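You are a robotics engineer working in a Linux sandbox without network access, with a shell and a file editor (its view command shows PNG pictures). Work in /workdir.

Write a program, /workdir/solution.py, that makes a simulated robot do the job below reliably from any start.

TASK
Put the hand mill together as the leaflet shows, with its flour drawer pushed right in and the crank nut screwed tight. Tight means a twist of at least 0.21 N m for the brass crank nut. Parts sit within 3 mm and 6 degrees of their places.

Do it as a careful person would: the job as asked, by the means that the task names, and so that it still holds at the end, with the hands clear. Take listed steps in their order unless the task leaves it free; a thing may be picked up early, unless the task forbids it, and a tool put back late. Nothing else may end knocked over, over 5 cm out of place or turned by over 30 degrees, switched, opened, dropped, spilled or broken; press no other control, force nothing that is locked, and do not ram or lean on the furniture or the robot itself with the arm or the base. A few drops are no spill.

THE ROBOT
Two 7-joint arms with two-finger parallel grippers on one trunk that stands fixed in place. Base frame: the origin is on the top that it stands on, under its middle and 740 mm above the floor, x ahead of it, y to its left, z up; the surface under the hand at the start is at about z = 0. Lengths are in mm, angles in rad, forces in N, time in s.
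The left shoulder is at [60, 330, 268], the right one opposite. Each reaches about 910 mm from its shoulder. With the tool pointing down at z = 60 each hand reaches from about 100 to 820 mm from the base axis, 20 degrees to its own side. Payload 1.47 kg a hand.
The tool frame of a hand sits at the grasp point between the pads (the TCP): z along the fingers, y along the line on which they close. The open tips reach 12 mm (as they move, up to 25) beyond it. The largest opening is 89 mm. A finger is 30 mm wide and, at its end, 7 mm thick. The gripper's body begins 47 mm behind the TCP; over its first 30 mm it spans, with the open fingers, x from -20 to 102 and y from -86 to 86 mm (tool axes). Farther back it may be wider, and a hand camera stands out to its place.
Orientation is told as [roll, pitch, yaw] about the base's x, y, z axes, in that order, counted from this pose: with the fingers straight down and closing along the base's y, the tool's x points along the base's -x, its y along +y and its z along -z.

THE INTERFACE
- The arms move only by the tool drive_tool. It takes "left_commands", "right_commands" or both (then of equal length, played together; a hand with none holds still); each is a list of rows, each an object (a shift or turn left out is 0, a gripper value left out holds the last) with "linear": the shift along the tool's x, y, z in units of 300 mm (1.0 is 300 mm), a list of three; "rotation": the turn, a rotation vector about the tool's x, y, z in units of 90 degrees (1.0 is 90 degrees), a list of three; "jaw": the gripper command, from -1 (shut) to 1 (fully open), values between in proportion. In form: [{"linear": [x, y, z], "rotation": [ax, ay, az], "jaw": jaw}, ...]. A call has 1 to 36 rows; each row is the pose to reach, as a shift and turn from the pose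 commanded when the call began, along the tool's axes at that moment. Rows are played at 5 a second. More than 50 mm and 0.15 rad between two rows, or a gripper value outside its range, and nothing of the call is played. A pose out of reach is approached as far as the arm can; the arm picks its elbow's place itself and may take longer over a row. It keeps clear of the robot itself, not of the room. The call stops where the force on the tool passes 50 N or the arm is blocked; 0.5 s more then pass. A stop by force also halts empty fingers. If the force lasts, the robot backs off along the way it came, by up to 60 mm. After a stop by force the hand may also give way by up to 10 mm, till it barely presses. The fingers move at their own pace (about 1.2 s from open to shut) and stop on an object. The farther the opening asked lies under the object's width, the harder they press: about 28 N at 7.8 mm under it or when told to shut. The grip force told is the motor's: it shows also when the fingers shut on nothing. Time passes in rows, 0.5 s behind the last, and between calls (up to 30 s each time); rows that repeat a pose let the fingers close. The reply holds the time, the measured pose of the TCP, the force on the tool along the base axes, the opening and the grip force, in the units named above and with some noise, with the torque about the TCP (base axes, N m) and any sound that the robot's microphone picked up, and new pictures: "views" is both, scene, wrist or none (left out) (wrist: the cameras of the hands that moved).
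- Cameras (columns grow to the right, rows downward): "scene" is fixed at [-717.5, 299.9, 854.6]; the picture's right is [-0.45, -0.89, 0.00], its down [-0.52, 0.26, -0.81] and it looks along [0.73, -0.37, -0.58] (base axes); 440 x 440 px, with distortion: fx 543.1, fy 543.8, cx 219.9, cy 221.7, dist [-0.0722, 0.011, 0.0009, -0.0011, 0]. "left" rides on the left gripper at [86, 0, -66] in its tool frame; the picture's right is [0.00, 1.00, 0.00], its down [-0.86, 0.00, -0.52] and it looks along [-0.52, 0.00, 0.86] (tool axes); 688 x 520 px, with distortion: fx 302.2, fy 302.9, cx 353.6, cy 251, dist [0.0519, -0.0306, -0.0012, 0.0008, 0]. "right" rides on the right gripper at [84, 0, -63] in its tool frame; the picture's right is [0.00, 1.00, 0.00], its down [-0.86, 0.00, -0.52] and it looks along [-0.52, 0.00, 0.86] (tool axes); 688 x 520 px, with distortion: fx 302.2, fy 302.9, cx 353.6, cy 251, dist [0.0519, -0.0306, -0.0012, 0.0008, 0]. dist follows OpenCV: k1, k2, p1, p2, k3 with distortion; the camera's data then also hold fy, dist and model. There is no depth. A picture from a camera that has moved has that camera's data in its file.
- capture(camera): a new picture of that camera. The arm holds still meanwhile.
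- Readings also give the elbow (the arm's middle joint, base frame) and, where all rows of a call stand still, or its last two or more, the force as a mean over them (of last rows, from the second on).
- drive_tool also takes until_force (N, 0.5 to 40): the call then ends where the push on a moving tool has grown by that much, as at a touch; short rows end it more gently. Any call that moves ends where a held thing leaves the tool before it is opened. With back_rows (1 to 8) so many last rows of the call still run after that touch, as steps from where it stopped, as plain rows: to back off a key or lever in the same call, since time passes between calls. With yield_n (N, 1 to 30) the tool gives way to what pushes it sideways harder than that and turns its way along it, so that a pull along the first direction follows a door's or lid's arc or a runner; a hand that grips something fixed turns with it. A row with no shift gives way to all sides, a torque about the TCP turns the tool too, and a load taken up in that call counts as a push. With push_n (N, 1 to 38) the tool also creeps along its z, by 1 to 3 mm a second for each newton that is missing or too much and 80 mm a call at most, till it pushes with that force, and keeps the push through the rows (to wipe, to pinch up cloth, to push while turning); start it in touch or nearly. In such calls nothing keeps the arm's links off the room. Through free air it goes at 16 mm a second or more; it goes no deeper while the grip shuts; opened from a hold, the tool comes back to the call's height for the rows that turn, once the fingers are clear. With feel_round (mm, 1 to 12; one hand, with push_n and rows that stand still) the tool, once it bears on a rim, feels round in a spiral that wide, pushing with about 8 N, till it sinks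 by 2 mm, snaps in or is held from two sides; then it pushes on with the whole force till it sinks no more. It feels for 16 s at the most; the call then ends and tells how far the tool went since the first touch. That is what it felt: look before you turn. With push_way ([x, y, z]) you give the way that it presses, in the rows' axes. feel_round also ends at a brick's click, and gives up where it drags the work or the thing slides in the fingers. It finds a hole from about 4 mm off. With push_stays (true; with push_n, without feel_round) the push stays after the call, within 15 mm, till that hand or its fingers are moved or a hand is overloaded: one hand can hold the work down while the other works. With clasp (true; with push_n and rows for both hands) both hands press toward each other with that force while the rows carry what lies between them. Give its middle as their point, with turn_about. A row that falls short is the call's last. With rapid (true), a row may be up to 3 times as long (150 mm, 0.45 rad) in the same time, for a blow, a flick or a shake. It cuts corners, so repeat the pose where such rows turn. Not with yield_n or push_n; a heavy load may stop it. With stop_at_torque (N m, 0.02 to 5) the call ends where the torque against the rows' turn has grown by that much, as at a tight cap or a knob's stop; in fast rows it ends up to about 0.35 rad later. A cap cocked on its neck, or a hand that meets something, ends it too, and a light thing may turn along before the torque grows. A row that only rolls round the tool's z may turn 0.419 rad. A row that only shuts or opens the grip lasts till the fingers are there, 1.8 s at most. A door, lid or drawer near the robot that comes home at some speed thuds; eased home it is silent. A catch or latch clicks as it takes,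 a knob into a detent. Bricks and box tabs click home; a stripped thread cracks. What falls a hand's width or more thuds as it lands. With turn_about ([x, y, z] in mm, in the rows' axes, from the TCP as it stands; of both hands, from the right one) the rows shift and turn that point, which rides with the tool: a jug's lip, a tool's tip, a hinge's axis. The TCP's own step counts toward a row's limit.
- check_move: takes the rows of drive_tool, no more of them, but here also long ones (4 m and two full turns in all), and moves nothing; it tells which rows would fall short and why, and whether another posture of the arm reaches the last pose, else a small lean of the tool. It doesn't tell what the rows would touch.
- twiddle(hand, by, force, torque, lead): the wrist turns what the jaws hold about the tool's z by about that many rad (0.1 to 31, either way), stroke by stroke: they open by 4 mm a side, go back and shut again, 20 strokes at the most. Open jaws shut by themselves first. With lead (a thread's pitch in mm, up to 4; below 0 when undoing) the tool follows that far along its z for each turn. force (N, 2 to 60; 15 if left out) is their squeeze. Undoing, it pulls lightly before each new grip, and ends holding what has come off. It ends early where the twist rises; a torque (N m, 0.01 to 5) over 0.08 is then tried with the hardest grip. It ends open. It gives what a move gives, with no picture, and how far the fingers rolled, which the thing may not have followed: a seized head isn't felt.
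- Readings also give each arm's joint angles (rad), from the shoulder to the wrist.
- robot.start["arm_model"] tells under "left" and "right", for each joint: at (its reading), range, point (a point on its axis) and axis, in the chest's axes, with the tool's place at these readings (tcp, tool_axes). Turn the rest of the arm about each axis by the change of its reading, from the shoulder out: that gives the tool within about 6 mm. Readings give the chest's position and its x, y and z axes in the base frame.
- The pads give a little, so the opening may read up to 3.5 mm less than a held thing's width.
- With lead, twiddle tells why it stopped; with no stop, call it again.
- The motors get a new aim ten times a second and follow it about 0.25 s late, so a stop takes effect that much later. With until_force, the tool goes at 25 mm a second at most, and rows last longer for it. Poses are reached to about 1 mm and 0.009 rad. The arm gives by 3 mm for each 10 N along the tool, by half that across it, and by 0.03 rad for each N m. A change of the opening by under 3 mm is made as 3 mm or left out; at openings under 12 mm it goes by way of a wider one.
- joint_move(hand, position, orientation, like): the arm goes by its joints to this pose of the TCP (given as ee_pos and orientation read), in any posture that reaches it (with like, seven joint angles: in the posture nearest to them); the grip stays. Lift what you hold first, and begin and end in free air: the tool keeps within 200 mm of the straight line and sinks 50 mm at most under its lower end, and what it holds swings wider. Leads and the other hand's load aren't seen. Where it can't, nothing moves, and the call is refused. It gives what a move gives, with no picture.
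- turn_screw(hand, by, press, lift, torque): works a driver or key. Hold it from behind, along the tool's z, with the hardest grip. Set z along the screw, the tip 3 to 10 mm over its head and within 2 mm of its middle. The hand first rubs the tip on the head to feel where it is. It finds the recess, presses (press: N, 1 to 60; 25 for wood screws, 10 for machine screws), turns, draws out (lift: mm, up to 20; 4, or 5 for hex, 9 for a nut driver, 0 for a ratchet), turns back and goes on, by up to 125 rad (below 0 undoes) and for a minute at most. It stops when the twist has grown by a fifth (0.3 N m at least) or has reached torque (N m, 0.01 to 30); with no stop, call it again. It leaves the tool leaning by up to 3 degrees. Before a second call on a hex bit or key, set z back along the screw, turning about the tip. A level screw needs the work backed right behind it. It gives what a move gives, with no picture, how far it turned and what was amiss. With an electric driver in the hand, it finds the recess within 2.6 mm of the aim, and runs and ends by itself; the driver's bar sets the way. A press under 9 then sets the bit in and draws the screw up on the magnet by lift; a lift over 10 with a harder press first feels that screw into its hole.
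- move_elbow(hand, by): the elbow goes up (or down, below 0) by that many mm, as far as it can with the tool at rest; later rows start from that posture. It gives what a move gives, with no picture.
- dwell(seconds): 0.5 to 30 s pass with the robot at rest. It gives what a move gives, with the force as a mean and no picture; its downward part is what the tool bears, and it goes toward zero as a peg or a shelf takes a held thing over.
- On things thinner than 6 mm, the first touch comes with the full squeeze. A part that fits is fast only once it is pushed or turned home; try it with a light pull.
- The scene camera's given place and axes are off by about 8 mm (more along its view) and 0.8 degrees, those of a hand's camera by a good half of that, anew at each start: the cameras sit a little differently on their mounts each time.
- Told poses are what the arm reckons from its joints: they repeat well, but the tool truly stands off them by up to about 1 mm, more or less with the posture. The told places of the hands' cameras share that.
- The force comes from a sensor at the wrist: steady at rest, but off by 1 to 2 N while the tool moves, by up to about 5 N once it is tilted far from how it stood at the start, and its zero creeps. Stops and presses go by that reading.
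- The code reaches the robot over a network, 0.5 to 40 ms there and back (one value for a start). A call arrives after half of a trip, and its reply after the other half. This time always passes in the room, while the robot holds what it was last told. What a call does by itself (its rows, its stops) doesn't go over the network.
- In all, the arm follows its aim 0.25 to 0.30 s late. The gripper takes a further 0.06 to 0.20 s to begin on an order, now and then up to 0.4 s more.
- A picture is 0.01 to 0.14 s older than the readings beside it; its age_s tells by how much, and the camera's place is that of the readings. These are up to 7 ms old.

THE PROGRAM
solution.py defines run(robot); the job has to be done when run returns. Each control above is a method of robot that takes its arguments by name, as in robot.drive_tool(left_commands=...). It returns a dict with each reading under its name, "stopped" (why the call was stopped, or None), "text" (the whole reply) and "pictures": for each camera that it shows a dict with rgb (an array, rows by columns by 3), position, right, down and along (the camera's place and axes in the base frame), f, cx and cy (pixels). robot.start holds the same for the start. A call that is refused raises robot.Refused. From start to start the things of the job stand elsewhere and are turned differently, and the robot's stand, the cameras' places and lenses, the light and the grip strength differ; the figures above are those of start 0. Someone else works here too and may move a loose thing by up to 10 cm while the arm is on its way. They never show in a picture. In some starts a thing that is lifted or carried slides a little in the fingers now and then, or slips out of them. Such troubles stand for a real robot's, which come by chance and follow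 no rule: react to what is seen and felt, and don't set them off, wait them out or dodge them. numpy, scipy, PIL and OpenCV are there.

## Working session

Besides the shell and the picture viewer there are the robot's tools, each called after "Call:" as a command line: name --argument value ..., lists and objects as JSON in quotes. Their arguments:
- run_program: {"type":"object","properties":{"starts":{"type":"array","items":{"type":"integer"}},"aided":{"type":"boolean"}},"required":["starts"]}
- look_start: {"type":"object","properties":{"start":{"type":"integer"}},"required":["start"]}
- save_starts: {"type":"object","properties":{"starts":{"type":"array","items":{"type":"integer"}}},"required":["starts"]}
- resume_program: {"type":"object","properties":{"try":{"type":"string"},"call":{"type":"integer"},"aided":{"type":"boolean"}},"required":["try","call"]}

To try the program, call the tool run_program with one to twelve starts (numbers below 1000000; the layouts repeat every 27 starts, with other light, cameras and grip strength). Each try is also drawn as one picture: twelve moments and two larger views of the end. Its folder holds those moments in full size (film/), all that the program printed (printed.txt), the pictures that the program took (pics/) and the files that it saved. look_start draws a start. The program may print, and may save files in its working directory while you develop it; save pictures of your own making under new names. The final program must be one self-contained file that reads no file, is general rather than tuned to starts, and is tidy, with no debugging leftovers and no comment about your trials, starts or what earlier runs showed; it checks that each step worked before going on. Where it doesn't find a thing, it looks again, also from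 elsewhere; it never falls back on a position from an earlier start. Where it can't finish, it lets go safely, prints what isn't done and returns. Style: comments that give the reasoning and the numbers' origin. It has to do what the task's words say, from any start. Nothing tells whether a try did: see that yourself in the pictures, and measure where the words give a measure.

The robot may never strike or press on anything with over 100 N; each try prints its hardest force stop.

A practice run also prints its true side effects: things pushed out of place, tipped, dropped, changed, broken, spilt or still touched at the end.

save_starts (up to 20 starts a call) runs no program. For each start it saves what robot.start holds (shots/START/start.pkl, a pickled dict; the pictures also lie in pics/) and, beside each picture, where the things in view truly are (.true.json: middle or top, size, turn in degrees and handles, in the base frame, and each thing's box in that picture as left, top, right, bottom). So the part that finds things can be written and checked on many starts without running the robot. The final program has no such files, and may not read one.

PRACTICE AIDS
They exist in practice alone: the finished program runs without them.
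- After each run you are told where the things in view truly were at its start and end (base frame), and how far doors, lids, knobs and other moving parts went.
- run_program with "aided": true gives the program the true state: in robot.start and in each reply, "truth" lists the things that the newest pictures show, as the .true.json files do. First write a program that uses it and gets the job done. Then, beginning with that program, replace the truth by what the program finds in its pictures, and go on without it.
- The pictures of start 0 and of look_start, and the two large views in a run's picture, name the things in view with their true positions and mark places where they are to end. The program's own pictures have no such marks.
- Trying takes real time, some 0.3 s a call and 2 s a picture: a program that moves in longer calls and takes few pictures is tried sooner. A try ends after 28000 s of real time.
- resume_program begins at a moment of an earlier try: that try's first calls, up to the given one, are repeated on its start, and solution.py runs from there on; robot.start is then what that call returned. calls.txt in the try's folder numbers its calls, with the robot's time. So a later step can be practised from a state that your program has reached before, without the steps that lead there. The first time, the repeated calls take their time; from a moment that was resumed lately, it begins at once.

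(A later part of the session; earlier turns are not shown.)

```bash
cd /workdir/dev/src; sed -n 1,400p 60_job.py
```

```text
# ---------------------------------------------------------------------------------------------
# The job
# ---------------------------------------------------------------------------------------------
TOUCH = 5.0  # N: well over the sensor's error in motion, well under the 14 N at which parts slide
CREEP = 1.2  # mm a row; a stop then comes 1.5 mm late, which is 5 N more
SEATED = 3.0  # a part that catches on a rim stays 7 mm high at least
PUSHING = 12.0  # the fingers' opening as they push the drawer: they then straddle its knob's top
PITCH = 1.25  # of the nut's thread
NUT_DOWN = 239.5  # the height of its foot on the crank's hub
# Between the pads a part may slide and nod, but hardly move across them or turn otherwise.
IN_FINGERS = [2.5, 0.3, 5.0, 0.004, 0.06, 0.015]
IN_OTHER_FINGERS = [2.5, 1.5, 2.5, 0.008, 0.05, 0.015]  # each arm stands up to 1 mm off its readings


class Step:
    """A part that is lowered onto the mill's axis."""

    def __init__(self, name, grips, host, seat, entry, seats=TURNS, square=-np.inf):
        """host: the part that centres it. seat: its foot's height when home; entry: the height at
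        which it may first touch. seats: how many turns of it fit. square: how deep a square goes
        into its socket."""
        self.name, self.grips, self.host = name, grips, host
        self.seat, self.entry, self.turns, self.square = seat, entry, equal_turns(seats), square

    def way(self, host):
        """The part's poses in the base's axes, from where it hovers to where it is let go."""
        slide = 34 if self.name in ("casing", "shaft") else 18  # how far it may slide and still be held
        return [host @ upright(z=z) for z in (max(self.entry + slide, self.seat + 45), self.seat)]

    def is_on_rim(self, short):
        """For a part that has stopped so far over its seat."""
        return short > self.entry - self.seat - 2

    def is_on(self, pose):
        """Whether the part, at this pose in the base's axes, is on its seat. The crank rocks on its
        square by 5 degrees till the nut is down; the nut is on anywhere along its thread."""
        low = NUT_DOWN if self.name == "nut" else self.seat
        return (np.hypot(*pose[:2, 3]) < 6 and low - 4.5 < pose[2, 3] < self.seat + 4.5
                and pose[2, 2] > np.cos(0.15))


class DrawerStep(Step):
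    HOME = upright(0, -70.2, 15)

    def way(self, host):
        """It is set on the apron, 3 mm short of the slot, and taken in as far as the fingers allow."""
        return [upright(0, -143, 65), upright(0, -143, self.seat), upright(0, -126, self.seat)]

    def is_on(self, pose):
        return is_near(pose, upright(0, np.clip(pose[1, 3], -134, -70), self.seat), 4.5, 0.1)


STEPS = [
    DrawerStep("drawer", [Grip(56, 70, tips, 0.4, (0, y), SIDES) for tips, y in ((8, 19), (8, 29), (14, 19))], "base", 15, 15, 1),
    Step("bed stone", [Grip(58, 74, 10, 0.4)], "base", 62, 98, 4, 22),
    Step("runner stone", [Grip(58, 74, 3, 0.6)], "base", 86, 98),
    Step("casing", [Grip(84, OPEN, 32, 0.4)], "base", 62, 126),
    Step("cover", [Grip(54, 70, 16, 0.2)], "casing", 121, 128),
    Step("hopper", [Grip(22.4, 32, 38, 0.4)], "cover", 134, 148),
    Step("shaft", [Grip(14.2, 34, 100, 0.6)], "runner stone", 110, 194, 4, 16),
    Step("crank", [Grip(25, 40, 1.5, 0.2, turns=ENDS)], "shaft", 228, 254, 4, 11),
    Step("nut", [Grip(29.5, 44, 3, 0.0)], "shaft", 247, 254)]
ON_NUT = STEPS[-1].grips[0]

# Further grips, good enough for moving a part on the table.
SPARE_GRIPS = {
    "drawer": [Grip(4, 26, 10, 0.4, (x, 36), SIDES) for x in (26, -26)] + [Grip(4, 26, 10, 0.4, (0, 68), ENDS)],
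    "cover": [Grip(84, OPEN, 2, 0.6)],
    "crank": [Grip(22, 40, 16, 0.6, (70, 0)), Grip(35, 50, 1.5, 0.6, (-55, 0), ENDS)],
    "nut": [Grip(29.5, 44, 2, 0.6)]}
# And those that leave room for another hand's fingers.
SPARING_GRIPS = {"drawer": [Grip(56, 70, 8, 0.4, (0, 55), SIDES)],
                 "nut": [Grip(29.5, 44, tips, 0.0) for tips in (8, 12.5)]}
SHAFT_BY_FOOT = Grip(14.2, 34, -49, 0.2, frame=DOWN)


def pushing(turn, lean):
    """The tool's pose, in the drawer's axes, with the fingers' edges on its front. lean: toward the
    mill. The front is 8 mm thick and 39 mm high; the knob reaches up to 29 mm."""
    lean *= 1 if turn == SIDES[0] else -1
    tool = Grip(PUSHING, PUSHING, 31, lean).tool(turn, lean)
    edges = carried(tool, np.array(list(product((FINGER_HALF_WIDTH, -FINGER_HALF_WIDTH), [0], finger_reach(PUSHING) - np.arange(40)))))
    return upright(y=-edges[edges[:, 2] < 39, 1].max() - 8) @ tool


def turning(posture):
    """The postures of an arm whose hand turns all round."""
    postures = np.tile(posture, (13, 1))
    postures[:, 6] = np.linspace(-3, 3, 13)
    return postures


def turns_on_table(thing):
    return equal_turns(1 if thing.symmetry == 1 else TURNS)


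class Job:
    def __init__(self, robot):
        self.room = Room(robot)
        self.planner = Planner(self.room)
        self.things = self.room.things
        self.mill = self.things["base"]  # it takes in each part that is home
        self.shaft = self.things["shaft"]
        self.fitted = {"base": np.eye(4)}  # the poses of those parts' tops, in the base's axes
        self.over_nut = None  # the posture from which the nut is worked

    # --- Planning ----------------------------------------------------------------------------

    def way_in(self, step):
        """The host tells where the mill's axis lies for a part, and how its square is turned."""
        top = self.fitted[step.host]
        return [self.mill.pose @ pose for pose in step.way(upright(*top[:2, 3], 0, yaw_of(top)))]

    def plan(self, step):
        thing = self.things[step.name]
        suits = self.can_screw if step.name == "nut" else None
        plan = self.planner.carry(thing, step.grips, self.way_in(step), step.turns, suits)
        if thing.fallen and not (plan and plan.cost < 2 * EASY):
            return self.righting(step).plan() or plan
        return plan

    def righting(self, step):
        grips = dict.fromkeys(self.room.arms, step.grips + SPARING_GRIPS.get(step.name, []) + SPARE_GRIPS.get(step.name, []))
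        if step.name == "shaft":
            # It goes straight on to the mill, so the arm that is farther off only holds it for the other.
            grips[max(grips, key=lambda arm: np.linalg.norm(arm.shoulder - self.mill.pose[:3, 3]))] = [SHAFT_BY_FOOT]
        return Righting(self.planner, self.things[step.name], grips)

    def plan_move(self, step, spot):
        thing = self.things[step.name]
        grips = step.grips + SPARE_GRIPS.get(step.name, [])
        return self.planner.carry(thing, grips, way_down(spot), turns_on_table(thing))

    def plan_if(self, step, poses):
        """The plan there would be if things stood at these poses, or (None) nowhere."""
        before = {thing: thing.pose for thing in poses}
        for thing, pose in poses.items():
            thing.pose = pose
        plan = self.plan(step)
        for thing, pose in before.items():
            thing.pose = pose
        return plan

    def prepare(self, step, now):
        """Where the step has no easy plan now: (part, plan, spot) for moving one part on the table
        so that it gets one, or None. That part is a neighbour in the way, or the step's own."""
        thing = self.things[step.name]
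        limit = now.cost - 1.5 if now else np.inf
        ends = [thing.pose[:3, 3], self.way_in(step)[1][:3, 3]]
        near = [each for each in STEPS[STEPS.index(step) + 1:] if each.name != "shaft"
                and cdist([self.things[each.name].pose[:3, 3]], ends).min() < 170]
        gone = {self.things[each.name]: None for each in near}

        def helps(poses):
            plan = self.plan_if(step, poses)
            return plan and plan.cost < limit

        if near and helps(gone):
            # Those that may stay are put back one by one; one of the rest is moved.
            for each in near:
                other = self.things[each.name]
                if helps({key: None for key in gone if key is not other}):
                    del gone[other]
                    continue
                for spot in self.planner.free_spots(other, ends):
                    plan = self.plan_move(each, spot)
                    if plan:
                        return other, plan, spot
        for spot in self.planner.free_spots(thing, ends[1:] * (step.name == "drawer")) * (step.name != "shaft"):
            plan = helps({thing: spot}) and self.plan_move(step, spot)
            if plan:
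                return thing, plan, spot
        return None

    def can_screw(self, arm, posture):
        tool = raised(arm.tool_at(posture), -50)
        clearance = self.planner.clearance(arm, 40, skip=["nut", "crank"])
        return len(arm.postures(tool)) and clearance.of_postures(turning(arm.posture_near(posture, tool))).min() > 0

    def spots_for(self, thing):
        """Where a held part may be put; if nowhere else, then back where it was taken from."""
        spots = [self.things["holder"].pose @ IN_HOLDER] if thing is self.shaft else self.planner.free_spots(thing)
        return spots + [thing.pose]

    # --- Taking and putting down -------------------------------------------------------------

    def measure_held(self, arm, view):
        """Parts slide down in the fingers, so the pose in the hand is measured before it matters."""
        thing, pads = arm.load, arm.pads()
        slides = np.array([pose_of(-slide * arm.tool[2, :3] * [1, 0, 1]) for slide in np.arange(-5, np.clip(thing.height - arm.hold.tips, 20, 40), 0.5)])
        if thing is self.shaft and not thing.fallen:
            # It mirrors its surroundings and shows only its top, which tells nothing about a nod.
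            self.room.measure([view], thing, [slides], [0.5, 0.3, 5, 0.003, 0.003, 0.003], pads)
        elif not self.room.measure([view], thing, [slides], IN_FINGERS, pads):
            shifts = product(range(-12, 13, 2), range(-6, 21, 2), np.arange(-0.4, 0.41, 0.08))
            wide = np.array([pose_of((x, 0, z), rot_y(nod)) for x, z, nod in shifts])
            self.room.measure([view], thing, [wide], IN_FINGERS, pads, SURE)

    def measure_standing(self, views, thing):
        """Measures a thing where it is taken to be, or tells that it is not there."""
        if not self.room.check(views, thing):
            raise Trouble(f"the {thing.name} is not where it was", thing)

    def is_in_holder(self, thing):
        return thing is self.shaft and not thing.fallen and apart(thing.pose, self.things["holder"].pose @ IN_HOLDER) < 5

    def measure_loose(self, view, thing):
        if self.is_in_holder(thing):
            # The shaft is a poor mark for the camera, but its holder is a good one.
            holder = self.things["holder"]
            own = inverse(holder.pose) @ thing.pose
            self.measure_standing([view], holder)
            holder.settle()
            thing.pose = holder.pose @ own
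        else:
            self.measure_standing([view], thing)
            if thing.on_table:
                thing.settle()

    def close_on(self, thing, plan, way):
        """Takes the open hand along its way to a part and shuts it; tells the part's pose in the hand."""
        arm, (above, tool) = plan.arm, way
        arm.go(above)
        if arm.straight(tool, 4, until_force=TOUCH):
            arm.grip(0)
            if abs(arm.opening - plan.grip.width) < 3.5:
                # Closing centres the part between the pads.
                return pose_of((inverse(arm.tool) @ tool)[:3, 3] * [1, 0, 1]) @ inverse(plan.grasp)
            arm.grip(plan.grip.opening)
        arm.go(above, 8)
        raise Trouble(f"the fingers did not get round the {thing.name}", thing)

    def pick(self, thing, plan):
        """Tells whether the part was taken; it is left if it stands otherwise than was planned for."""
        arm, planned = plan.arm, thing.pose
        arm.hold = plan.grip
        self.planner.failed.append(planned @ plan.grasp)
        self.room.make_way_for(arm)
        arm.grip(plan.grip.opening)
        arm.travel(plan.posture)
        self.measure_loose(arm.look(), thing)
        if not is_near(thing.pose, planned, 8, 0.15):
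            self.planner.failed.pop()
            return False
        way = pick_way(thing, plan.grasp)
        thing.in_hand, arm.load = self.close_on(thing, plan, way), thing
        arm.go(way[0], 8)
        self.measure_held(arm, arm.look())
        return True

    def hand_over(self, giver, step):
        thing, taker = giver.load, self.room.other(giver)
        self.room.make_way_for(giver)
        plan = next((plan for posture, plan in self.righting(step).meetings(giver) if giver.try_travel(posture)), None)
        if not plan:
            raise Trouble(f"the hands cannot meet to turn the {thing.name} over")
        self.measure_held(giver, giver.look())
        taker.hold = plan.grip
        taker.grip(plan.grip.opening)
        taker.travel(plan.posture)
        hover = taker.aim
        try:
            view = taker.look()
            view.tool = giver.tool  # The part rides on that tool.
            self.room.measure([view], thing, [moves(3, 1, 3, step=1)], IN_OTHER_FINGERS, giver.pads())
            thing.in_hand = self.close_on(thing, plan, way_along(self.room.pose_now(thing) @ plan.grasp))
        except Trouble:
            taker.grip(plan.grip.opening)
            taker.go(hover, 8)
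            taker.travel(taker.home)
            self.room.last_arm = giver
            raise
        giver.load, taker.load, thing.fallen = None, thing, plan.grip is SHAFT_BY_FOOT
        giver.grip(giver.hold.release)
        giver.go(way_along(giver.aim)[0], 8)
        giver.travel(giver.home)
        self.measure_held(taker, taker.look())
        if thing is not self.shaft:
            self.put_down(taker, self.spots_for(thing))

    def bring(self, arm, way, turns):
        """Takes the held part to the beginning of a way; tells how it is turned for that."""
        thing, options = arm.load, []
        for turned in turns:
            plan = self.planner.to_place(arm, thing, arm.hold, inverse(thing.in_hand), [pose @ turned for pose in way])
            if plan:
                options.append((plan[0] + 0.5 * joint_distance(arm.q, plan[1]), plan[1], turned))
        for _, posture, turned in sorted(options, key=first):
            if (thing.name != "nut" or way[0][2, 3] < 100 or self.can_screw(arm, posture)) and arm.try_travel(posture):
                return turned
        return None

    def let_go(self, arm, rise):
        arm.unload()
        arm.grip(arm.hold.release)
        arm.go(raised(arm.aim, rise), 12)

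    def put_down(self, arm, spots):
        """Stands the held part on the first of the spots that it can be brought to."""
        thing = arm.load
        for spot in spots:
            turned = self.bring(arm, way_down(spot), turns_on_table(thing))
            if turned is None:
                continue
            self.measure_held(arm, arm.look())
            tool = spot @ turned @ inverse(thing.in_hand)
            arm.go(raised(tool, 45))
            if arm.straight(raised(tool, 10), 4, until_force=TOUCH):
                arm.straight(raised(tool, -6), CREEP, until_force=TOUCH)
                self.let_go(arm, 45)
                thing.pose = spot @ turned
                if thing.on_table:
                    thing.settle()
                return
            arm.go(raised(tool, 45), 8)
        raise Trouble(f"there is no place to put the {thing.name} down")

    # --- Fitting -----------------------------------------------------------------------------

    def take_in(self, thing):
        self.fitted[thing.name] = inverse(self.mill.pose) @ thing.pose @ upright(z=thing.height)
        self.mill.take_in(self.things.pop(thing.name))

    def measure_mill(self, view):
        """A hand that leans far, or holds a large part, may see too little of the mill to miss it."""
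        if not self.room.check([view], self.mill) and len(self.room.sighting(view, self.mill).edges) > 30:
            raise Trouble("the mill is not where it was", self.mill)

    def measure_stud(self, view):
        """The shaft stands loose in its bush, so its threaded top is measured for itself."""
        shaft = self.shaft
        shaft.pose = self.mill.pose @ self.fitted["shaft"] @ upright(z=-shaft.height)
        if not self.room.measure([view], shaft, [moves(4, 4, step=1)], [3, 3, 0.3, 1e-4, 1e-4, 1e-4]):
            return False
        self.fitted["shaft"] = inverse(self.mill.pose) @ shaft.pose @ upright(z=shaft.height)
        return True

    def bring_to_mill(self, arm, step):
        turned = self.bring(arm, self.way_in(step), step.turns)
        if turned is None:
            raise Trouble(f"there is no free way for the {step.name}")
        return turned

    def take_aim(self, arm, step, turned):
        """Measures the part and its place in one picture; gives the tool's way from there."""
        above = arm.aim
        for aside in (25, -25, 35) if step.name == "crank" else (0, 20, -20):
            # The crank's own bar hides the shaft from a camera straight over it.
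            if aside:
                arm.go(above @ upright(y=aside))
            view = arm.look()
            self.measure_held(arm, view)
            self.measure_mill(view)
            if step.host != "shaft" or self.measure_stud(view):
                break
        return [pose @ turned @ inverse(arm.load.in_hand) for pose in self.way_in(step)]

    def lower(self, arm, step):
        """Lowers the part till it touches; tells by how much it then stays over its seat."""
        def short():
            return (arm.tool @ arm.load.in_hand)[2, 3] - self.mill.pose[2, 3] - step.seat

        arm.straight(raised(arm.aim, -short() - 4), CREEP, until_force=TOUCH)
        self.measure_held(arm, arm.look())
        print(step.name, "short", round(short(), 1), arm.force)
        return short()

    def coax(self, arm, step, short, sweep):
        """Helps on a part that has stopped short of its seat."""
        push = {"push_way": (arm.aim[:3, :3].T @ [0, 0, -1]).tolist()}
        if step.is_on_rim(short):
            arm.play([arm.aim] * 4, push_n=9, feel_round=4, **push)
            return
        if -8 < short - step.square < 3:
            # Its square may be turned off the socket, and stand on it or in its chamfer.
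            axis = upright(*self.room.place_of(arm.load))
            angles = sweep * np.sin(np.linspace(0, 2 * np.pi, 37)[1:])
            arm.play([axis @ upright(yaw=angle) @ inverse(axis) @ arm.aim for angle in angles], push_n=5, **push)
        # It may rub on one side of a close fit.
        arm.play([arm.aim] * 10, push_n=8, yield_n=2, **push)

    def lower_home(self, arm, step):
        """Brings the held part to its seat; where it catches, lifts it and takes aim anew."""
        turned, felt = self.bring_to_mill(arm, step), np.eye(4)
        for attempt in range(4):
            above, home = self.take_aim(arm, step, turned)
            aimed = (home @ arm.load.in_hand)[:2, 3]
            arm.go(felt @ raised(home, step.entry - step.seat + 4), 8)
            # On the rim, a second look comes before feeling round.
            last, short = np.inf if attempt else step.entry - step.seat, self.lower(arm, step)
            while SEATED < short < last - 2:
                # A sweep of 45 degrees either way finds any square; the base's would not turn along after.
                self.coax(arm, step, short, 0.8 if attempt and step.host != "base" else 0.12)
                last, short = short, self.lower(arm, step)
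            if short <= SEATED:
                return
            # The camera may be 2 mm off each time; a part that has entered tells where the axis is.
            felt = upright(*(self.room.place_of(arm.load)[:2] - aimed).clip(-3, 3) * (not step.is_on_rim(short)))
```

```bash
cd /workdir/dev/src; sed -n 401,760p 60_job.py
```

```text
            arm.go(raised(arm.aim, above[2, 3] - arm.aim[2, 3]), 6)
        raise Trouble(f"the {step.name} does not go in")

    def fit_part(self, arm, step):
        thing = arm.load
        self.lower_home(arm, step)
        if step.name == "nut":
            arm.unload()
            self.spin_nut(arm, step.seat - NUT_DOWN)
            return
        self.let_go(arm, step.way(np.eye(4))[0][2, 3] - step.seat)
        view = arm.look()
        self.measure_mill(view)
        thing.pose = upright(*thing.pose[:2, 3], self.mill.pose[2, 3] + step.seat, yaw_of(thing.pose))
        rocks = 0.06 if step.name == "crank" else 1e-3
        deviations = [2, 2, 0.3 if thing is self.shaft else 3, rocks, rocks, 0.1]
        if not self.room.measure([view], thing, [moves(3, 3, step=1)], deviations, least=GLIMPSED):
            raise Trouble(f"the {step.name} is not seen on its seat", thing)
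        print(step.name, "sits", six_of(inverse(self.mill.pose) @ thing.pose))

    def fit_drawer(self, arm, step):
        above, on_apron, inside = self.take_aim(arm, step, self.bring_to_mill(arm, step))
        arm.go(above)
        arm.go(raised(on_apron, 6), 8)
        arm.straight(raised(on_apron, -3), 0.8, until_force=3)
        height = arm.tool[2, 3] + 0.7 - on_apron[2, 3]
        print("apron", height)
        arm.go(raised(on_apron, height))
        if not arm.straight(raised(inside, height), CREEP, until_force=TOUCH):
            arm.go(raised(on_apron, height), 4)
            raise Trouble("the drawer caught on its slot")
        self.let_go(arm, 60)

    def go_to_push(self, drawer):
        """Tells the arm and its way. Where the robot's own body stands close before the mill, the
        hand begins leaning further over the mill and straightens up as it pushes."""
        start, end = (inverse(self.mill.pose) @ drawer.pose)[1, 3] - 6, DrawerStep.HOME[1, 3] - 3
        options = []
        for further, arm, lean, turn in product((0, 0.4), self.room.arms, (0, 0.2, -0.2, 0.4, -0.4), SIDES):
            stations = (start, 70, lean + further), (start, 15, lean + further), (max(start, end - 9), 15, lean), (end, 15, lean)
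            way = [self.mill.pose @ upright(0, y, z) @ pushing(turn, each) for y, z, each in stations]
            plan = self.planner.clearance(arm, PUSHING, skip=["drawer"]).best_posture(way)
            if plan:
                cost = plan[0] + 3 * abs(lean) + 10 * further + 0.5 * joint_distance(arm.q, plan[1])
                options.append((cost, arm, plan[1], way))
        for _, arm, posture, way in sorted(options, key=first):
            self.room.make_way_for(arm)
            arm.grip(PUSHING)
            if arm.try_travel(posture):
                return arm, way
        raise Trouble("no hand can push the drawer")

    def push_drawer(self, drawer):
        arm, way = self.go_to_push(drawer)
        before = self.mill.pose
        self.measure_mill(arm.look())
        way = [self.mill.pose @ inverse(before) @ pose for pose in way]
        arm.go(way[0])
        if not arm.straight(way[1], 4, until_force=TOUCH):
            raise Trouble("the fingers met something in front of the drawer", drawer)
        inward = self.mill.pose[:3, 1]
        if arm.straight(way[2], 2 * CREEP, until_force=TOUCH):
            arm.straight(pose_of(10 * inward) @ way[3], CREEP, until_force=TOUCH)
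        beyond = (arm.tool - way[3])[:3, 3] @ inward - 3
        print("pushed", beyond)
        arm.go(pose_of(-6 * inward) @ arm.aim)
        arm.go(raised(arm.aim, 55))
        view = arm.look()
        self.measure_mill(view)
        home = self.mill.pose @ DrawerStep.HOME
        drawer.pose = home @ upright(y=min(beyond, 0))
        seen = self.room.measure([view], drawer, deviations=[1, 3, 1, 0.005, 0.005, 0.01])
        print("drawer sits", six_of(inverse(self.mill.pose) @ drawer.pose))
        if not (-2 < beyond < 4 or (seen and apart(drawer.pose, home) < 1.5)):
            raise Trouble("the drawer is not right in", None if seen else drawer)
        drawer.pose = home

    # --- The nut -----------------------------------------------------------------------------

    def look_at_nut(self, arm, wrist):
        """Measures nut and crank from above, with the last joint at this angle. Tells how far
        the nut stands over its seat."""
        nut, crank = self.things["nut"], self.things["crank"]
        for other_angle in (0, 1.5, -1.5):
            arm.travel(np.r_[self.over_nut[:6], np.clip(wrist + other_angle, -2.9, 2.9)])
            view = arm.look()
            self.measure_mill(view)
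            # The crank may have turned along to anywhere, so it hides nothing as yet.
            crank.pose, yaw = None, yaw_of(crank.pose)
            found = self.room.measure([view], nut, [moves(z=9, step=0.5)], [3, 3, 3, 0.01, 0.01, 1e-3])
            crank.pose = upright(*nut.pose[:2, 3], self.mill.pose[2, 3] + 228, yaw)
            if found and self.find_crank_turn(view):
                if other_angle:
                    arm.travel(np.r_[self.over_nut[:6], wrist])
                return nut.pose[2, 3] - self.mill.pose[2, 3] - NUT_DOWN
        raise Trouble("the nut and the crank cannot be made out", nut)

    def find_crank_turn(self, view):
        crank = self.things["crank"]
        before, options = crank.pose, []
        for turned in equal_turns(12):
            crank.pose = before @ turned
            sighting, poses = self.room.sighting(view, crank), crank.pose @ moves(yaw=0.27, turn=0.0175)
            if len(sighting.edges):
                options += zip(sighting.strength(poses) / len(sighting.edges) ** 0.5, poses)
        crank.pose = max(options, key=first, default=(0, before))[1]
        return self.room.measure([view], crank, deviations=[1, 1, 1, 0.04, 0.04, 0.1])

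    def on_nut(self, arm):
        """Lowers the open fingers round the nut."""
        x, y, z = self.things["nut"].pose[:3, 3]
        tool = upright(x, y, z, yaw_of(arm.aim @ DOWN)) @ ON_NUT.tool(0, 0)
        arm.go(raised(tool, 22), 10)
        if not arm.straight(tool, 3, until_force=TOUCH):
            raise Trouble("the fingers met something beside the nut")

    def off_nut(self, arm):
        arm.grip(ON_NUT.opening)
        arm.go(raised(arm.aim, 45), 12)

    def spin_nut(self, arm, to_go):
        """Once the nut is down, it only takes the crank round with it, which does no harm."""
        angle = 2 * np.pi * (to_go / PITCH + 0.7)
        for _ in range(4):
            reply = arm.call("twiddle", arm.aim, hand=arm.name, by=min(angle, 31), torque=0.15, lead=PITCH)
            arm.aim = arm.tool
            angle -= reply["fingers rolled"]
            if reply["stopped"] or angle < 1:
                break
        self.things["nut"].pose = upright(*arm.tool[:2, 3], self.mill.pose[2, 3] + NUT_DOWN)
        self.off_nut(arm)

    def turn_nut(self, arm, by, per_row, torque):
        """One clockwise stroke; tells whether the twist rose to the torque."""
        self.on_nut(arm)
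        arm.grip(0)
        if abs(arm.opening - ON_NUT.width) > 3.5:
            raise Trouble("the fingers did not close on the nut")
        angles = np.linspace(0, by, int(by / per_row) + 2)[1:]
        reply = arm.play([arm.aim @ upright(yaw=angle) for angle in angles], stop_at_torque=torque)
        self.off_nut(arm)
        return "torque" in (reply["stopped"] or "")

    def run_nut_down(self, arm):
        for _ in range(4):
            to_go = self.look_at_nut(arm, 0)
            print("to go", to_go)
            if to_go < 1.5:
                return
            self.on_nut(arm)
            self.spin_nut(arm, to_go)
        raise Trouble("the nut does not run down its thread")

    def turn_crank_to(self, arm, yaw, within):
        """By the nut, and clockwise only, which cannot loosen it."""
        for _ in range(6):
            by = (yaw_of(self.things["crank"].pose) - yaw + within) % (2 * np.pi) - within
            print("crank to turn", by)
            if by < within:
                return
            by = min(by - 0.01, 3.3)
            self.look_at_nut(arm, -by / 2)
            self.turn_nut(arm, by, 0.12, 0.2)
            self.look_at_nut(arm, by / 2)
        raise Trouble("the crank does not turn")

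    def tighten(self, arm, stop):
        """Crank, shaft and runner turn at 0.07 N m, so the other hand has to stop the crank."""
        helper = self.room.other(arm)
        _, posture, way, bearing = stop
        self.turn_crank_to(arm, bearing + 0.75, 0.2)
        helper.grip(0)
        helper.travel(posture)
        try:
            helper.go(way[1], 8)
            for torque in (0.3, 0.3, 0.3, 0.24, 0.24):
                # The stop pushes the crank sideways; the pads take that best when they face that way.
                facing = arm.q[6] + yaw_of(arm.tool @ DOWN) - bearing - 0.4
                self.look_at_nut(arm, wrap(facing + 0.5, np.pi) - 0.5)
                if self.turn_nut(arm, 1.2, 0.035, torque):
                    return
            raise Trouble("the nut is down, but could not be tightened")
        finally:
            helper.go(way[0], 12)
            helper.travel(helper.home)
            self.room.last_arm = arm

    def plan_screwing(self):
        """(arm, its posture over the nut, the other hand's plan for stopping the crank)"""
        axis, options = upright(*self.things["crank"].pose[:3, 3]), []
        for arm in self.room.arms:
            x, y, _ = axis[:3, 3] - arm.shoulder
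            tool = axis @ upright(z=57, yaw=np.arctan2(y, x) + np.pi) @ ON_NUT.tool(0, 0)
            postures = arm.postures(tool)
            cost = arm.strain(postures) + [0.5 * joint_distance(np.r_[arm.q[:6], q[6]], q) for q in postures]
            for k in np.argsort(cost)[:60:4]:
                stop = self.can_screw(arm, postures[k]) and self.planner.crank_stop(self.room.other(arm), axis, turning(postures[k]))
                if stop:
                    options.append((cost[k] + stop[0], arm, postures[k], stop))
                    break
        if not options:
            raise Trouble("the hands cannot both get at the crank")
        return min(options, key=first)[1:]

    def finish_nut(self):
        arm, self.over_nut, stop = self.plan_screwing()
        self.room.make_way_for(arm)
        arm.hold = ON_NUT
        arm.grip(ON_NUT.opening)
        self.run_nut_down(arm)
        self.tighten(arm, stop)
        self.look_at_nut(arm, arm.q[6])
        self.turn_crank_to(arm, yaw_of(self.mill.pose), 0.05)

    # --- When things go wrong ----------------------------------------------------------------

    def find_perched(self, thing, step, views):
        """Looks for a part over its seat, and straight under where it was last known to be."""
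        last, options = thing.pose, [(0, None)]
        perches = [last] + [self.way_in(step)[-1]] * (thing.name == step.name)
        perches += [self.things["holder"].pose @ IN_HOLDER] * (thing is self.shaft)
        for perch in perches:
            for z in np.arange(perch[2, 3] - 10 if perch is last else perch[2, 3], max(last[2, 3], perch[2, 3]) + 10, 10):
                thing.pose = upright(*perch[:2, 3], z, yaw_of(last))
                searches = [moves(4, 4, 6, step=2)] + [moves(yaw=0.8)] * bool(thing.symmetry)
                share = z > 5 and self.room.measure(views, thing, searches, PERCHED, least=0.6)
                options.append((share, thing.pose))
        share, pose = max(options, key=first)
        thing.pose = pose if share else last
        return share and not thing.on_table

    def recover(self, step, lost):
        """Backs off, and finds out anew where the lost things are, and all that is near the hand."""
        room, arm = self.room, self.room.last_arm
        if not arm.load and arm.hold:
            arm.grip(max(arm.opening, arm.hold.release))
        arm.rise(150)
        views = room.look_round(arm)
        lost = [thing for thing in room.standing() if thing in lost]
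        # What rests on the mill or in the holder goes where that goes.
        riders = [thing for thing in room.standing(lost) if not (thing.on_table or thing.fallen)]
        hosts = [self.things["holder"] if self.is_in_holder(thing) else self.mill for thing in riders]
        places = [inverse(host.pose) @ thing.pose for thing, host in zip(riders, hosts)]
        missing = [thing for thing in room.standing(riders + lost)
                   if apart(thing.pose, arm.tool) < 400 and room.sightings(views, thing) and not room.check(views, thing)]
        for thing in lost:
            if thing.on_table or thing.fallen or not self.find_perched(thing, step, views):
                thing.fallen = thing.name in UNDERSIDES and not thing.on_table
                missing.insert(0, thing)
        room.find(missing, views, [thing.pose[:2, 3] for thing in missing[:2]])
        for thing, host, place in zip(riders, hosts, places):
            thing.pose = host.pose @ place
        for arm in room.arms:
            if arm.load and arm.load is not self.shaft and self.mill not in lost:
                # Another grasp may do better.
                self.put_down(arm, self.spots_for(arm.load))

    def give_up(self, left, trouble):
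        print(f"Not done: {', '.join(step.name for step in left)} ({trouble}).")
        for arm in self.room.arms:
            try:
                if arm.load:
                    self.put_down(arm, self.spots_for(arm.load))
                arm.rise(150)
            except Trouble as further:
                print(f"Also, {further}.")

    # --- The whole ---------------------------------------------------------------------------

    def fetch(self, step):
        """Gets the step's part into a hand, or does something else that is needed for that."""
        thing = self.things[step.name]
        for arm in self.room.arms:
            if arm.load:
                self.put_down(arm, self.spots_for(arm.load))
        plan = self.plan(step)
        move = (not plan or plan.cost > 2 * EASY) and self.prepare(step, plan)
        print("plan", step.name, plan and (round(plan.cost, 1), plan.arm.name, round(tilt_of(plan.grasp), 2), plan.posture), move and move[0].name)
        if move:
            moved, plan, spot = move
            if self.pick(moved, plan):
                self.put_down(plan.arm, [spot] + self.spots_for(moved))
        elif plan:
            self.pick(thing, plan)
        else:
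            raise Trouble(f"no hand can get at the {step.name}")

    def advance(self, step):
        """Does what comes next for a step; tells whether the step is then done."""
        thing = self.things[step.name]
        arm = self.room.holder_of(thing)
        if arm and arm.hold in step.grips:
            thing.fallen = False
            (self.fit_drawer if step.name == "drawer" else self.fit_part)(arm, step)
        elif arm and thing.fallen and not can_stand_up(thing, arm.hold, inverse(thing.in_hand)):
            self.hand_over(arm, step)
        elif arm:
            self.put_down(arm, self.spots_for(thing))
        elif not step.is_on(inverse(self.mill.pose) @ thing.pose):
            self.fetch(step)
        else:
            if step.name == "drawer":
                self.push_drawer(thing)
            elif step.name == "nut":
                self.finish_nut()
            if step.name not in ("crank", "nut"):
                self.take_in(thing)
            return True
        return False

    def persist(self, step):
        """A step takes three rounds if all goes well."""
        troubles, fresh = [], []
        self.planner.failed.clear()
        for _ in range(40):
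            try:
                if fresh:
                    self.recover(step, [trouble.lost for trouble in fresh])
                    fresh.clear()
                if self.advance(step):
                    return
            except Trouble as trouble:
                print("TROUBLE", step.name, trouble)
                troubles.append(str(trouble))
                fresh.append(trouble)
                if troubles.count(str(trouble)) > 4:
                    raise
        raise Trouble(f"there was no getting on with the {step.name}")

    def run(self):
        left = list(STEPS)
        try:
            self.room.survey()
            while left:
                self.persist(left[0])
                left.pop(0)
        except Trouble as trouble:
            self.give_up(left, trouble)
        for arm in self.room.arms:
            arm.try_travel(arm.home)


def run(robot):
    Job(robot).run()
```

```bash
cd /workdir/dev/src; cat 50_room.py
```

```text
# ---------------------------------------------------------------------------------------------
# The room: what is where
# ---------------------------------------------------------------------------------------------
LOOKOUT_HEIGHT = 335.0  # the open fingers then pass 58 mm over the tallest thing, the leaflet
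CLOSE_LOOK = 140.0  # from that far over a part, a pixel is 0.75 mm
LOOKOUT_TURNS = np.radians([-135, -45, 45, 135])  # of the last joint: four pictures all round
LOOKOUTS = [(560, -150), (560, 150), (380, -520), (380, 520), (200, -130), (200, 130)]
FOUND = 0.5  # of a thing that is there, 0.7 to 1 of the marks agree
SURE = 0.7
GLIMPSED = 0.35  # enough where a thing was felt or seen a moment ago
# Large things first: they tell what they hide, and where nothing else can stand.
SEARCH_ORDER = ["leaflet", "base", "casing", "hopper", "holder", "cover", "drawer", "runner stone",
                "bed stone", "crank", "nut", "shaft"]


def moves(x=0, y=0, z=0, yaw=0, step=1.5, turn=0.03):
    """All moves up to so far either way, on a grid."""
    axes = [each * np.arange(-int(limit / each), int(limit / each) + 1)
            for limit, each in zip((x, y, z, yaw), (step, step, step, turn))]
    return np.array([upright(*move) for move in product(*axes)])


def searches_for(thing, reach):
    """For a thing on the table that may be reach mm off."""
    if thing.name == "leaflet":
        return [moves(y=reach, yaw=0.13, step=2, turn=0.01), moves(x=150, step=2)]
    if thing.name.endswith("stone"):
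        # Its outline does not tell how its square is turned.
        return [moves(reach, reach, step=reach / 8), moves(yaw=0.8)]
    return [moves(reach, reach, yaw=0.07 * bool(thing.symmetry), step=reach / 8, turn=0.07)]


class Room:
    def __init__(self, robot):
        self.robot = robot
        self.things = mill_things()
        self.arms = [Arm(name, robot, self) for name in ("right", "left")]
        self.last_arm = self.arms[0]
        pictures = robot.start["pictures"]
        self.overview = [arm.view_of(pictures[arm.name]) for arm in self.arms]
        self.scene = View(pictures["scene"], None, np.zeros(6), self.robot_spheres())
        self.been = np.zeros((0, 2))
        self.update_walls()
        # Till the things are found, anything up to the leaflet's height may stand anywhere.
        self.unknown = [block(210, 1200, -900, 900, 0, 263)]

    def other(self, arm):
        return self.arms[arm is self.arms[0]]

    def robot_spheres(self):
        mast = np.array(beads(0, (0, 0, 25), (0, 0, 85), 60, 2) + beads(0, (-5, 0, 110), (-170, 0, 750), 30, 22))
        parts = [arm.spheres(arm.q, hand_spheres(arm.opening)) for arm in self.arms]
        parts.append((mast[:, 1:4], mast[:, 4]))
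        return tuple(np.concatenate(arrays) for arrays in zip(*parts))

    def update_walls(self):
        """The wall stands behind the table, so it lies outside the convex hull of all the table
        that was seen and of the places where the arms were. A line is (nx, ny, d)."""
        self.table = seen_table(self.overview + [self.scene])
        self.table_edges = ConvexHull(self.table).equations
        self.been = np.r_[self.been, self.robot_spheres()[0][:, :2]]
        lines = ConvexHull(np.r_[self.table, self.been]).equations
        self.walls = lines[lines[:, 0] > 0.3]

    def standing(self, without=()):
        return [thing for thing in self.things.values()
                if thing.pose is not None and not thing.held and thing not in without]

    def standing_solids(self, without=()):
        return [solid for thing in self.standing(without) for solid in placed(thing.pose, thing.solids)]

    def holder_of(self, thing):
        return next((arm for arm in self.arms if arm.load is thing), None)

    def pose_now(self, thing):
        return self.holder_of(thing).tool @ thing.in_hand if thing.held else thing.pose

    def place_of(self, thing):
        return self.pose_now(thing)[:3, 3]

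    # --- Measuring ---------------------------------------------------------------------------

    def sighting(self, view, thing):
        others = self.standing_solids([thing])
        for arm in self.arms:
            if arm.load and arm.load is not thing:
                others += placed((view.tool if view.mount is arm.mount else arm.tool) @ arm.load.in_hand, arm.load.solids)
        return Sighting(view, thing, others)

    def sightings(self, views, thing):
        """The thing in the four nearest pictures that show enough of it."""
        views = sorted(views, key=lambda view: np.linalg.norm(view.pose[:3, 3] - self.place_of(thing)))
        sightings = (self.sighting(view, thing) for view in views)
        return list(islice((each for each in sightings if len(each.edges) >= 8), 4))

    def measure(self, views, thing, searches=(), deviations=STANDING, about=np.eye(4), least=FOUND):
        """Fits a thing to pictures. Tells the share of its marks that agree; if too few do, it
        tells 0 and the thing stays where it was taken to be.

        searches: lists of moves; from each in turn the best is taken before a fit. These and the
        deviations that the fit may make count in the frame about, given in the thing's axes.
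        """
        before, play = (thing.pose, thing.in_hand), {thing: play_of(deviations, about)}
        for search in searches:
            sightings, search = self.sightings(views, thing), about @ search @ inverse(about)
            if sightings:
                thing.move(search[sum(each.strength(each.pose @ search) for each in sightings).argmax()])
                fit(sightings, play, (3,))
        share = fit(self.sightings(views, thing), play, (3, 2))
        if share < least:
            thing.pose, thing.in_hand = before
        return share * (share >= least)

    def check(self, views, thing):
        """Measures a thing that should be within 8 mm of its pose; tells whether it is."""
        if thing.fallen:
            level = pose_of(thing.middle, thing.pose[:3, :3].T)
            return self.measure(views, thing, [moves(8, 8, yaw=0.07, step=1, turn=0.07)], LYING, level, GLIMPSED)
        return self.measure(views, thing, searches_for(thing, 8), STANDING if thing.on_table else PERCHED)

    def calibrate(self, rounds):
        """Fits both hands' cameras and all things to the pictures together."""
        things = [thing for thing in self.standing() if thing.name not in ("shaft", "leaflet")]
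        fingers = [finger_sighting(views) for views in rounds]
        play = {thing: play_of(STANDING) for thing in things} | {each.thing: RIGID for each in fingers}
        for reaches in ((10, 7), (5, 4), (3, 2)):
            sightings = [self.sighting(view, thing) for view in self.overview for thing in things]
            fit(sightings + fingers, play, reaches, calibrate=True)
        for thing in things:
            thing.settle()

    # --- Finding -----------------------------------------------------------------------------

    def is_free(self, places):
        """Whether places lie on the table and beside all that is known to stand there."""
        feet = [drum(60, 0, 100, *arm.shoulder[:2]) for arm in self.arms]
        low = [(pose, size) for pose, size in MAST + feet + self.standing_solids() if pose[2, 3] - size[2] < 10]
        on_table = (places[..., :2] @ self.table_edges[:, :2].T + self.table_edges[:, 2]).max(-1) < 20
        return on_table & (Solids(low).distance(places + [0, 0, 1]).min(-1) > 4)

    def chart(self, views, cell):
        return Chart(views, self.table.min(0), self.table.max(0), cell)

    def guesses(self, thing, chart):
        """(score, pose) from a thing's colours. The stones' squares are too small to tell so."""
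        looks_round = thing.name.endswith("stone") or not thing.symmetry
        yaws = np.arange(1 if looks_round else 48 // thing.symmetry) * np.pi / 24
        thing.pose = None
        found = chart.guesses(thing, yaws, self.is_free, 10 if thing.name == "leaflet" else 4)
        return [(score, pose) for score, pose in found if score > 0.15]

    def locate(self, thing, chart, least):
        """Tries the guesses from a thing's colours against its edges, and keeps the best."""
        options = [(0, None)]
        for score, thing.pose in self.guesses(thing, chart):
            share = self.measure(chart.views, thing, searches_for(thing, 3 * chart.cell), least=least)
            options.append((score * share, thing.pose))
        thing.pose = max(options, key=first)[1]
        if thing.pose is not None:
            thing.settle()

    def locate_all(self, things, views, least):
        """Tells which of the things are still missing."""
        fine, coarse = self.chart(views, 4), self.chart(views, 12)
        for thing in sorted(things, key=lambda thing: SEARCH_ORDER.index(thing.name)):
            if not thing.fallen:
                self.locate(thing, coarse if thing.name == "leaflet" else fine, least)
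        return [thing for thing in things if thing.pose is None]

    def locate_fallen(self, thing, views):
        """Outlines tell roughly how a part may lie, its edges decide. Tells the share that agrees."""
        hunt, options = Hunt(thing, views, self.standing([thing])), [(-np.inf, 0, None)]
        deviations, middle = [3, 3, 3, 4 / thing.radius, 4 / thing.radius, 0.2], pose_of(thing.middle)
        for place in hunt.places():
            for thing.pose in hunt.poses_near(place):
                fit(self.sightings(views, thing), {thing: play_of(deviations, middle)}, (6, 4))
                share = self.measure(views, thing, [moves(z=3, yaw=0.8)] * (thing.symmetry == 4), deviations, middle, 0)
                # The marks for it, less those against it: upside down, the nut has just a few more.
                marks = (2 * share - 1) * sum(len(each.edges) for each in self.sightings(views, thing))
                options.append((marks + 500 * hunt.scores(thing.pose[None])[0], share, thing.pose))
        _, share, thing.pose = max(options, key=first)
        return share

    def hunt(self, thing, views):
        """Looks for a part any way up, and makes sure from close by. Tells whether it was found."""
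        fallen, thing.fallen = thing.fallen, True
        for look in range(4):
            share = self.locate_fallen(thing, views)
            if look and share > FOUND:
                if thing.name == "casing" and thing.pose[2, 2] < 0:
                    thing.move(upright(z=thing.height) @ DOWN)  # It is the same either way up.
                if thing.on_table:
                    thing.settle()
                return True
            if share < (0.4 if look else 0.25):
                break
            *place, height = carried(thing.pose, thing.middle)
            views = self.look_from(place, height + CLOSE_LOOK) or views
        thing.pose, thing.fallen = None, fallen
        return False

    def find(self, things, views, near=()):
        """Locates things; till all are found, the hands look from further places.

        near: once parts have been handled, the places to look first. Parts may then lie any way up.
        """
        before, newest = {thing: thing.pose for thing in things}, views
        for thing in things:
            thing.pose = None
        lookouts = list(near) + sorted(LOOKOUTS, key=lambda place: cdist([place], near).min()) if near else LOOKOUTS
        for count, place in enumerate(lookouts + [None]):
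            things = self.locate_all(things, views, SURE if count < 3 else FOUND)
            if near and newest:
                things = [thing for thing in things
                          if not (thing.name in UNDERSIDES and (thing.fallen or count) and self.hunt(thing, newest))]
            # The leaflet matters only as something in the way.
            if place is None or (all(thing.name == "leaflet" for thing in things) and count >= 2 * len(things)):
                break
            newest = self.look_from(place)
            views = views + newest
        for thing in things:
            thing.pose = before[thing]  # The arms still keep clear of where it was last seen.
        missing = [thing.name for thing in things if thing.name != "leaflet"]
        if missing:
            raise Trouble("cannot find the " + ", ".join(missing))

    # --- Looking round -----------------------------------------------------------------------

    def go_to_lookout(self, arm, wanted, height=LOOKOUT_HEIGHT):
        """Takes the hand as near to a place over the table as it can turn all round there."""
        clearance = arm.clearance()
        places = np.concatenate([grid_points(np.arange(60, 700, 40.0), np.arange(-600, 601, 40.0), z).reshape(-1, 3)
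                                 for z in np.arange(height, max(height + 60, LOOKOUT_HEIGHT + 30), 60)])
        for place in places[np.argsort(np.linalg.norm(places - [*wanted, height], axis=1))[:600]]:
            x, y, _ = place - arm.shoulder
            options = arm.postures(upright(*place, np.arctan2(y, x) + np.pi) @ DOWN)
            if len(options) and arm.strain(options).min() < 1:
                turning = np.tile(options[arm.strain(options).argmin()], (13, 1))
                turning[:, 6] = np.linspace(LOOKOUT_TURNS[0], LOOKOUT_TURNS[-1], 13)
                if clearance.of_postures(turning).min() > TRAVEL_SLACK:
                    return arm.try_travel(turning[0 if arm.q[6] < 0 else -1])
        return False

    def look_round(self, arm):
        """Pictures from where the hand is, with the last joint turned as far round as there is room."""
        views, clearance = [], arm.clearance()
        for turn in LOOKOUT_TURNS[::1 if arm.q[6] < 0 else -1]:
            goal = np.r_[arm.q[:6], turn]
            if abs(arm.q[6] - turn) < 0.1 or (clearance.of_postures(np.linspace(arm.q, goal, 20)).min() > 5
                                              and arm.leg(arm.q, goal)):
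                views.append(arm.look())
        return views or [arm.look()]

    def look_from(self, place, height=LOOKOUT_HEIGHT):
        """The pictures that the nearer free hand takes over a place, if it gets there."""
        arm = min(self.arms, key=lambda arm: (bool(arm.load), np.linalg.norm(arm.shoulder[:2] - place)))
        self.make_way_for(arm)
        return self.look_round(arm) if self.go_to_lookout(arm, place, height) else []

    def survey(self):
        for arm in sorted(self.arms, key=lambda arm: -arm.mirror * arm.tool[1, 3]):
            self.go_to_lookout(arm, (320, -230 * arm.mirror))
        rounds = [self.look_round(arm) for arm in self.arms]
        for views in rounds:
            calibrate_by_fingers(views)
            self.overview += views
        self.update_walls()
        for arm in self.arms:
            self.choose_home(arm)
        # The fingers tell little about a camera's tilt; the plainest things, found by colour, do.
        chart = self.chart(self.overview, 5)
        for name in ("base", "casing", "drawer", "cover", "runner stone", "bed stone", "crank", "nut"):
            self.things[name].pose = max(self.guesses(self.things[name], chart), key=first, default=(0, None))[1]
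        self.calibrate(rounds)
        shaft = self.things["shaft"]
        self.find([thing for thing in self.things.values() if thing is not shaft], self.overview)
        self.calibrate(rounds)
        shaft.pose = self.things["holder"].pose @ IN_HOLDER
        self.unknown = []

    def choose_home(self, arm):
        """The arm waits drawn in, high up and turned away from the middle of the table."""
        clearance = arm.clearance()
        for bearing in np.radians([90, 110, 70, 130, 50, 150, 30]) * -arm.mirror:
            place = arm.shoulder + rot_z(bearing) @ [290, 0, LOOKOUT_HEIGHT - arm.shoulder[2]]
            options = arm.postures(upright(*place, bearing + np.pi) @ DOWN)
            arm.home = options[arm.strain(options).argmin()]
            if clearance.of_postures(arm.home[None])[0] > TRAVEL_SLACK:
                return
        arm.home = arm.q

    def make_way_for(self, arm):
        other = self.other(arm)
        if not other.load and not is_near(other.tool, other.tool_at(other.home), 10, 0.1):
            other.travel(other.home)


def finger_sighting(views):
    """The fingers are the one thing that stays dark in all pictures of a hand's camera."""
    view = copy.copy(views[0])
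    view.smooth = np.max([each.smooth for each in views], axis=0)
    view.sight = np.full_like(view.sight, 1e4)
    return Sighting(view, open_fingers())


def calibrate_by_fingers(views):
    """A camera that sits 10 mm off sees the fingers 30 px off, so the fit begins at many places."""
    mount, results = views[0].mount, []
    for shift in product((0, -7, 7), (0, -7, 7), (0, -10, 10, -20, 20)):
        mount[:] = *shift, 0, 0, 0
        fingers = finger_sighting(views)
        share = fit([fingers], {fingers.thing: RIGID}, (25, 12, 6, 3), calibrate=True)
        results.append((share, mount.copy()))
        if share > 0.95:
            break
    mount[:] = max(results, key=first)[1]
    for view in views:
        view.draw_robot()
```

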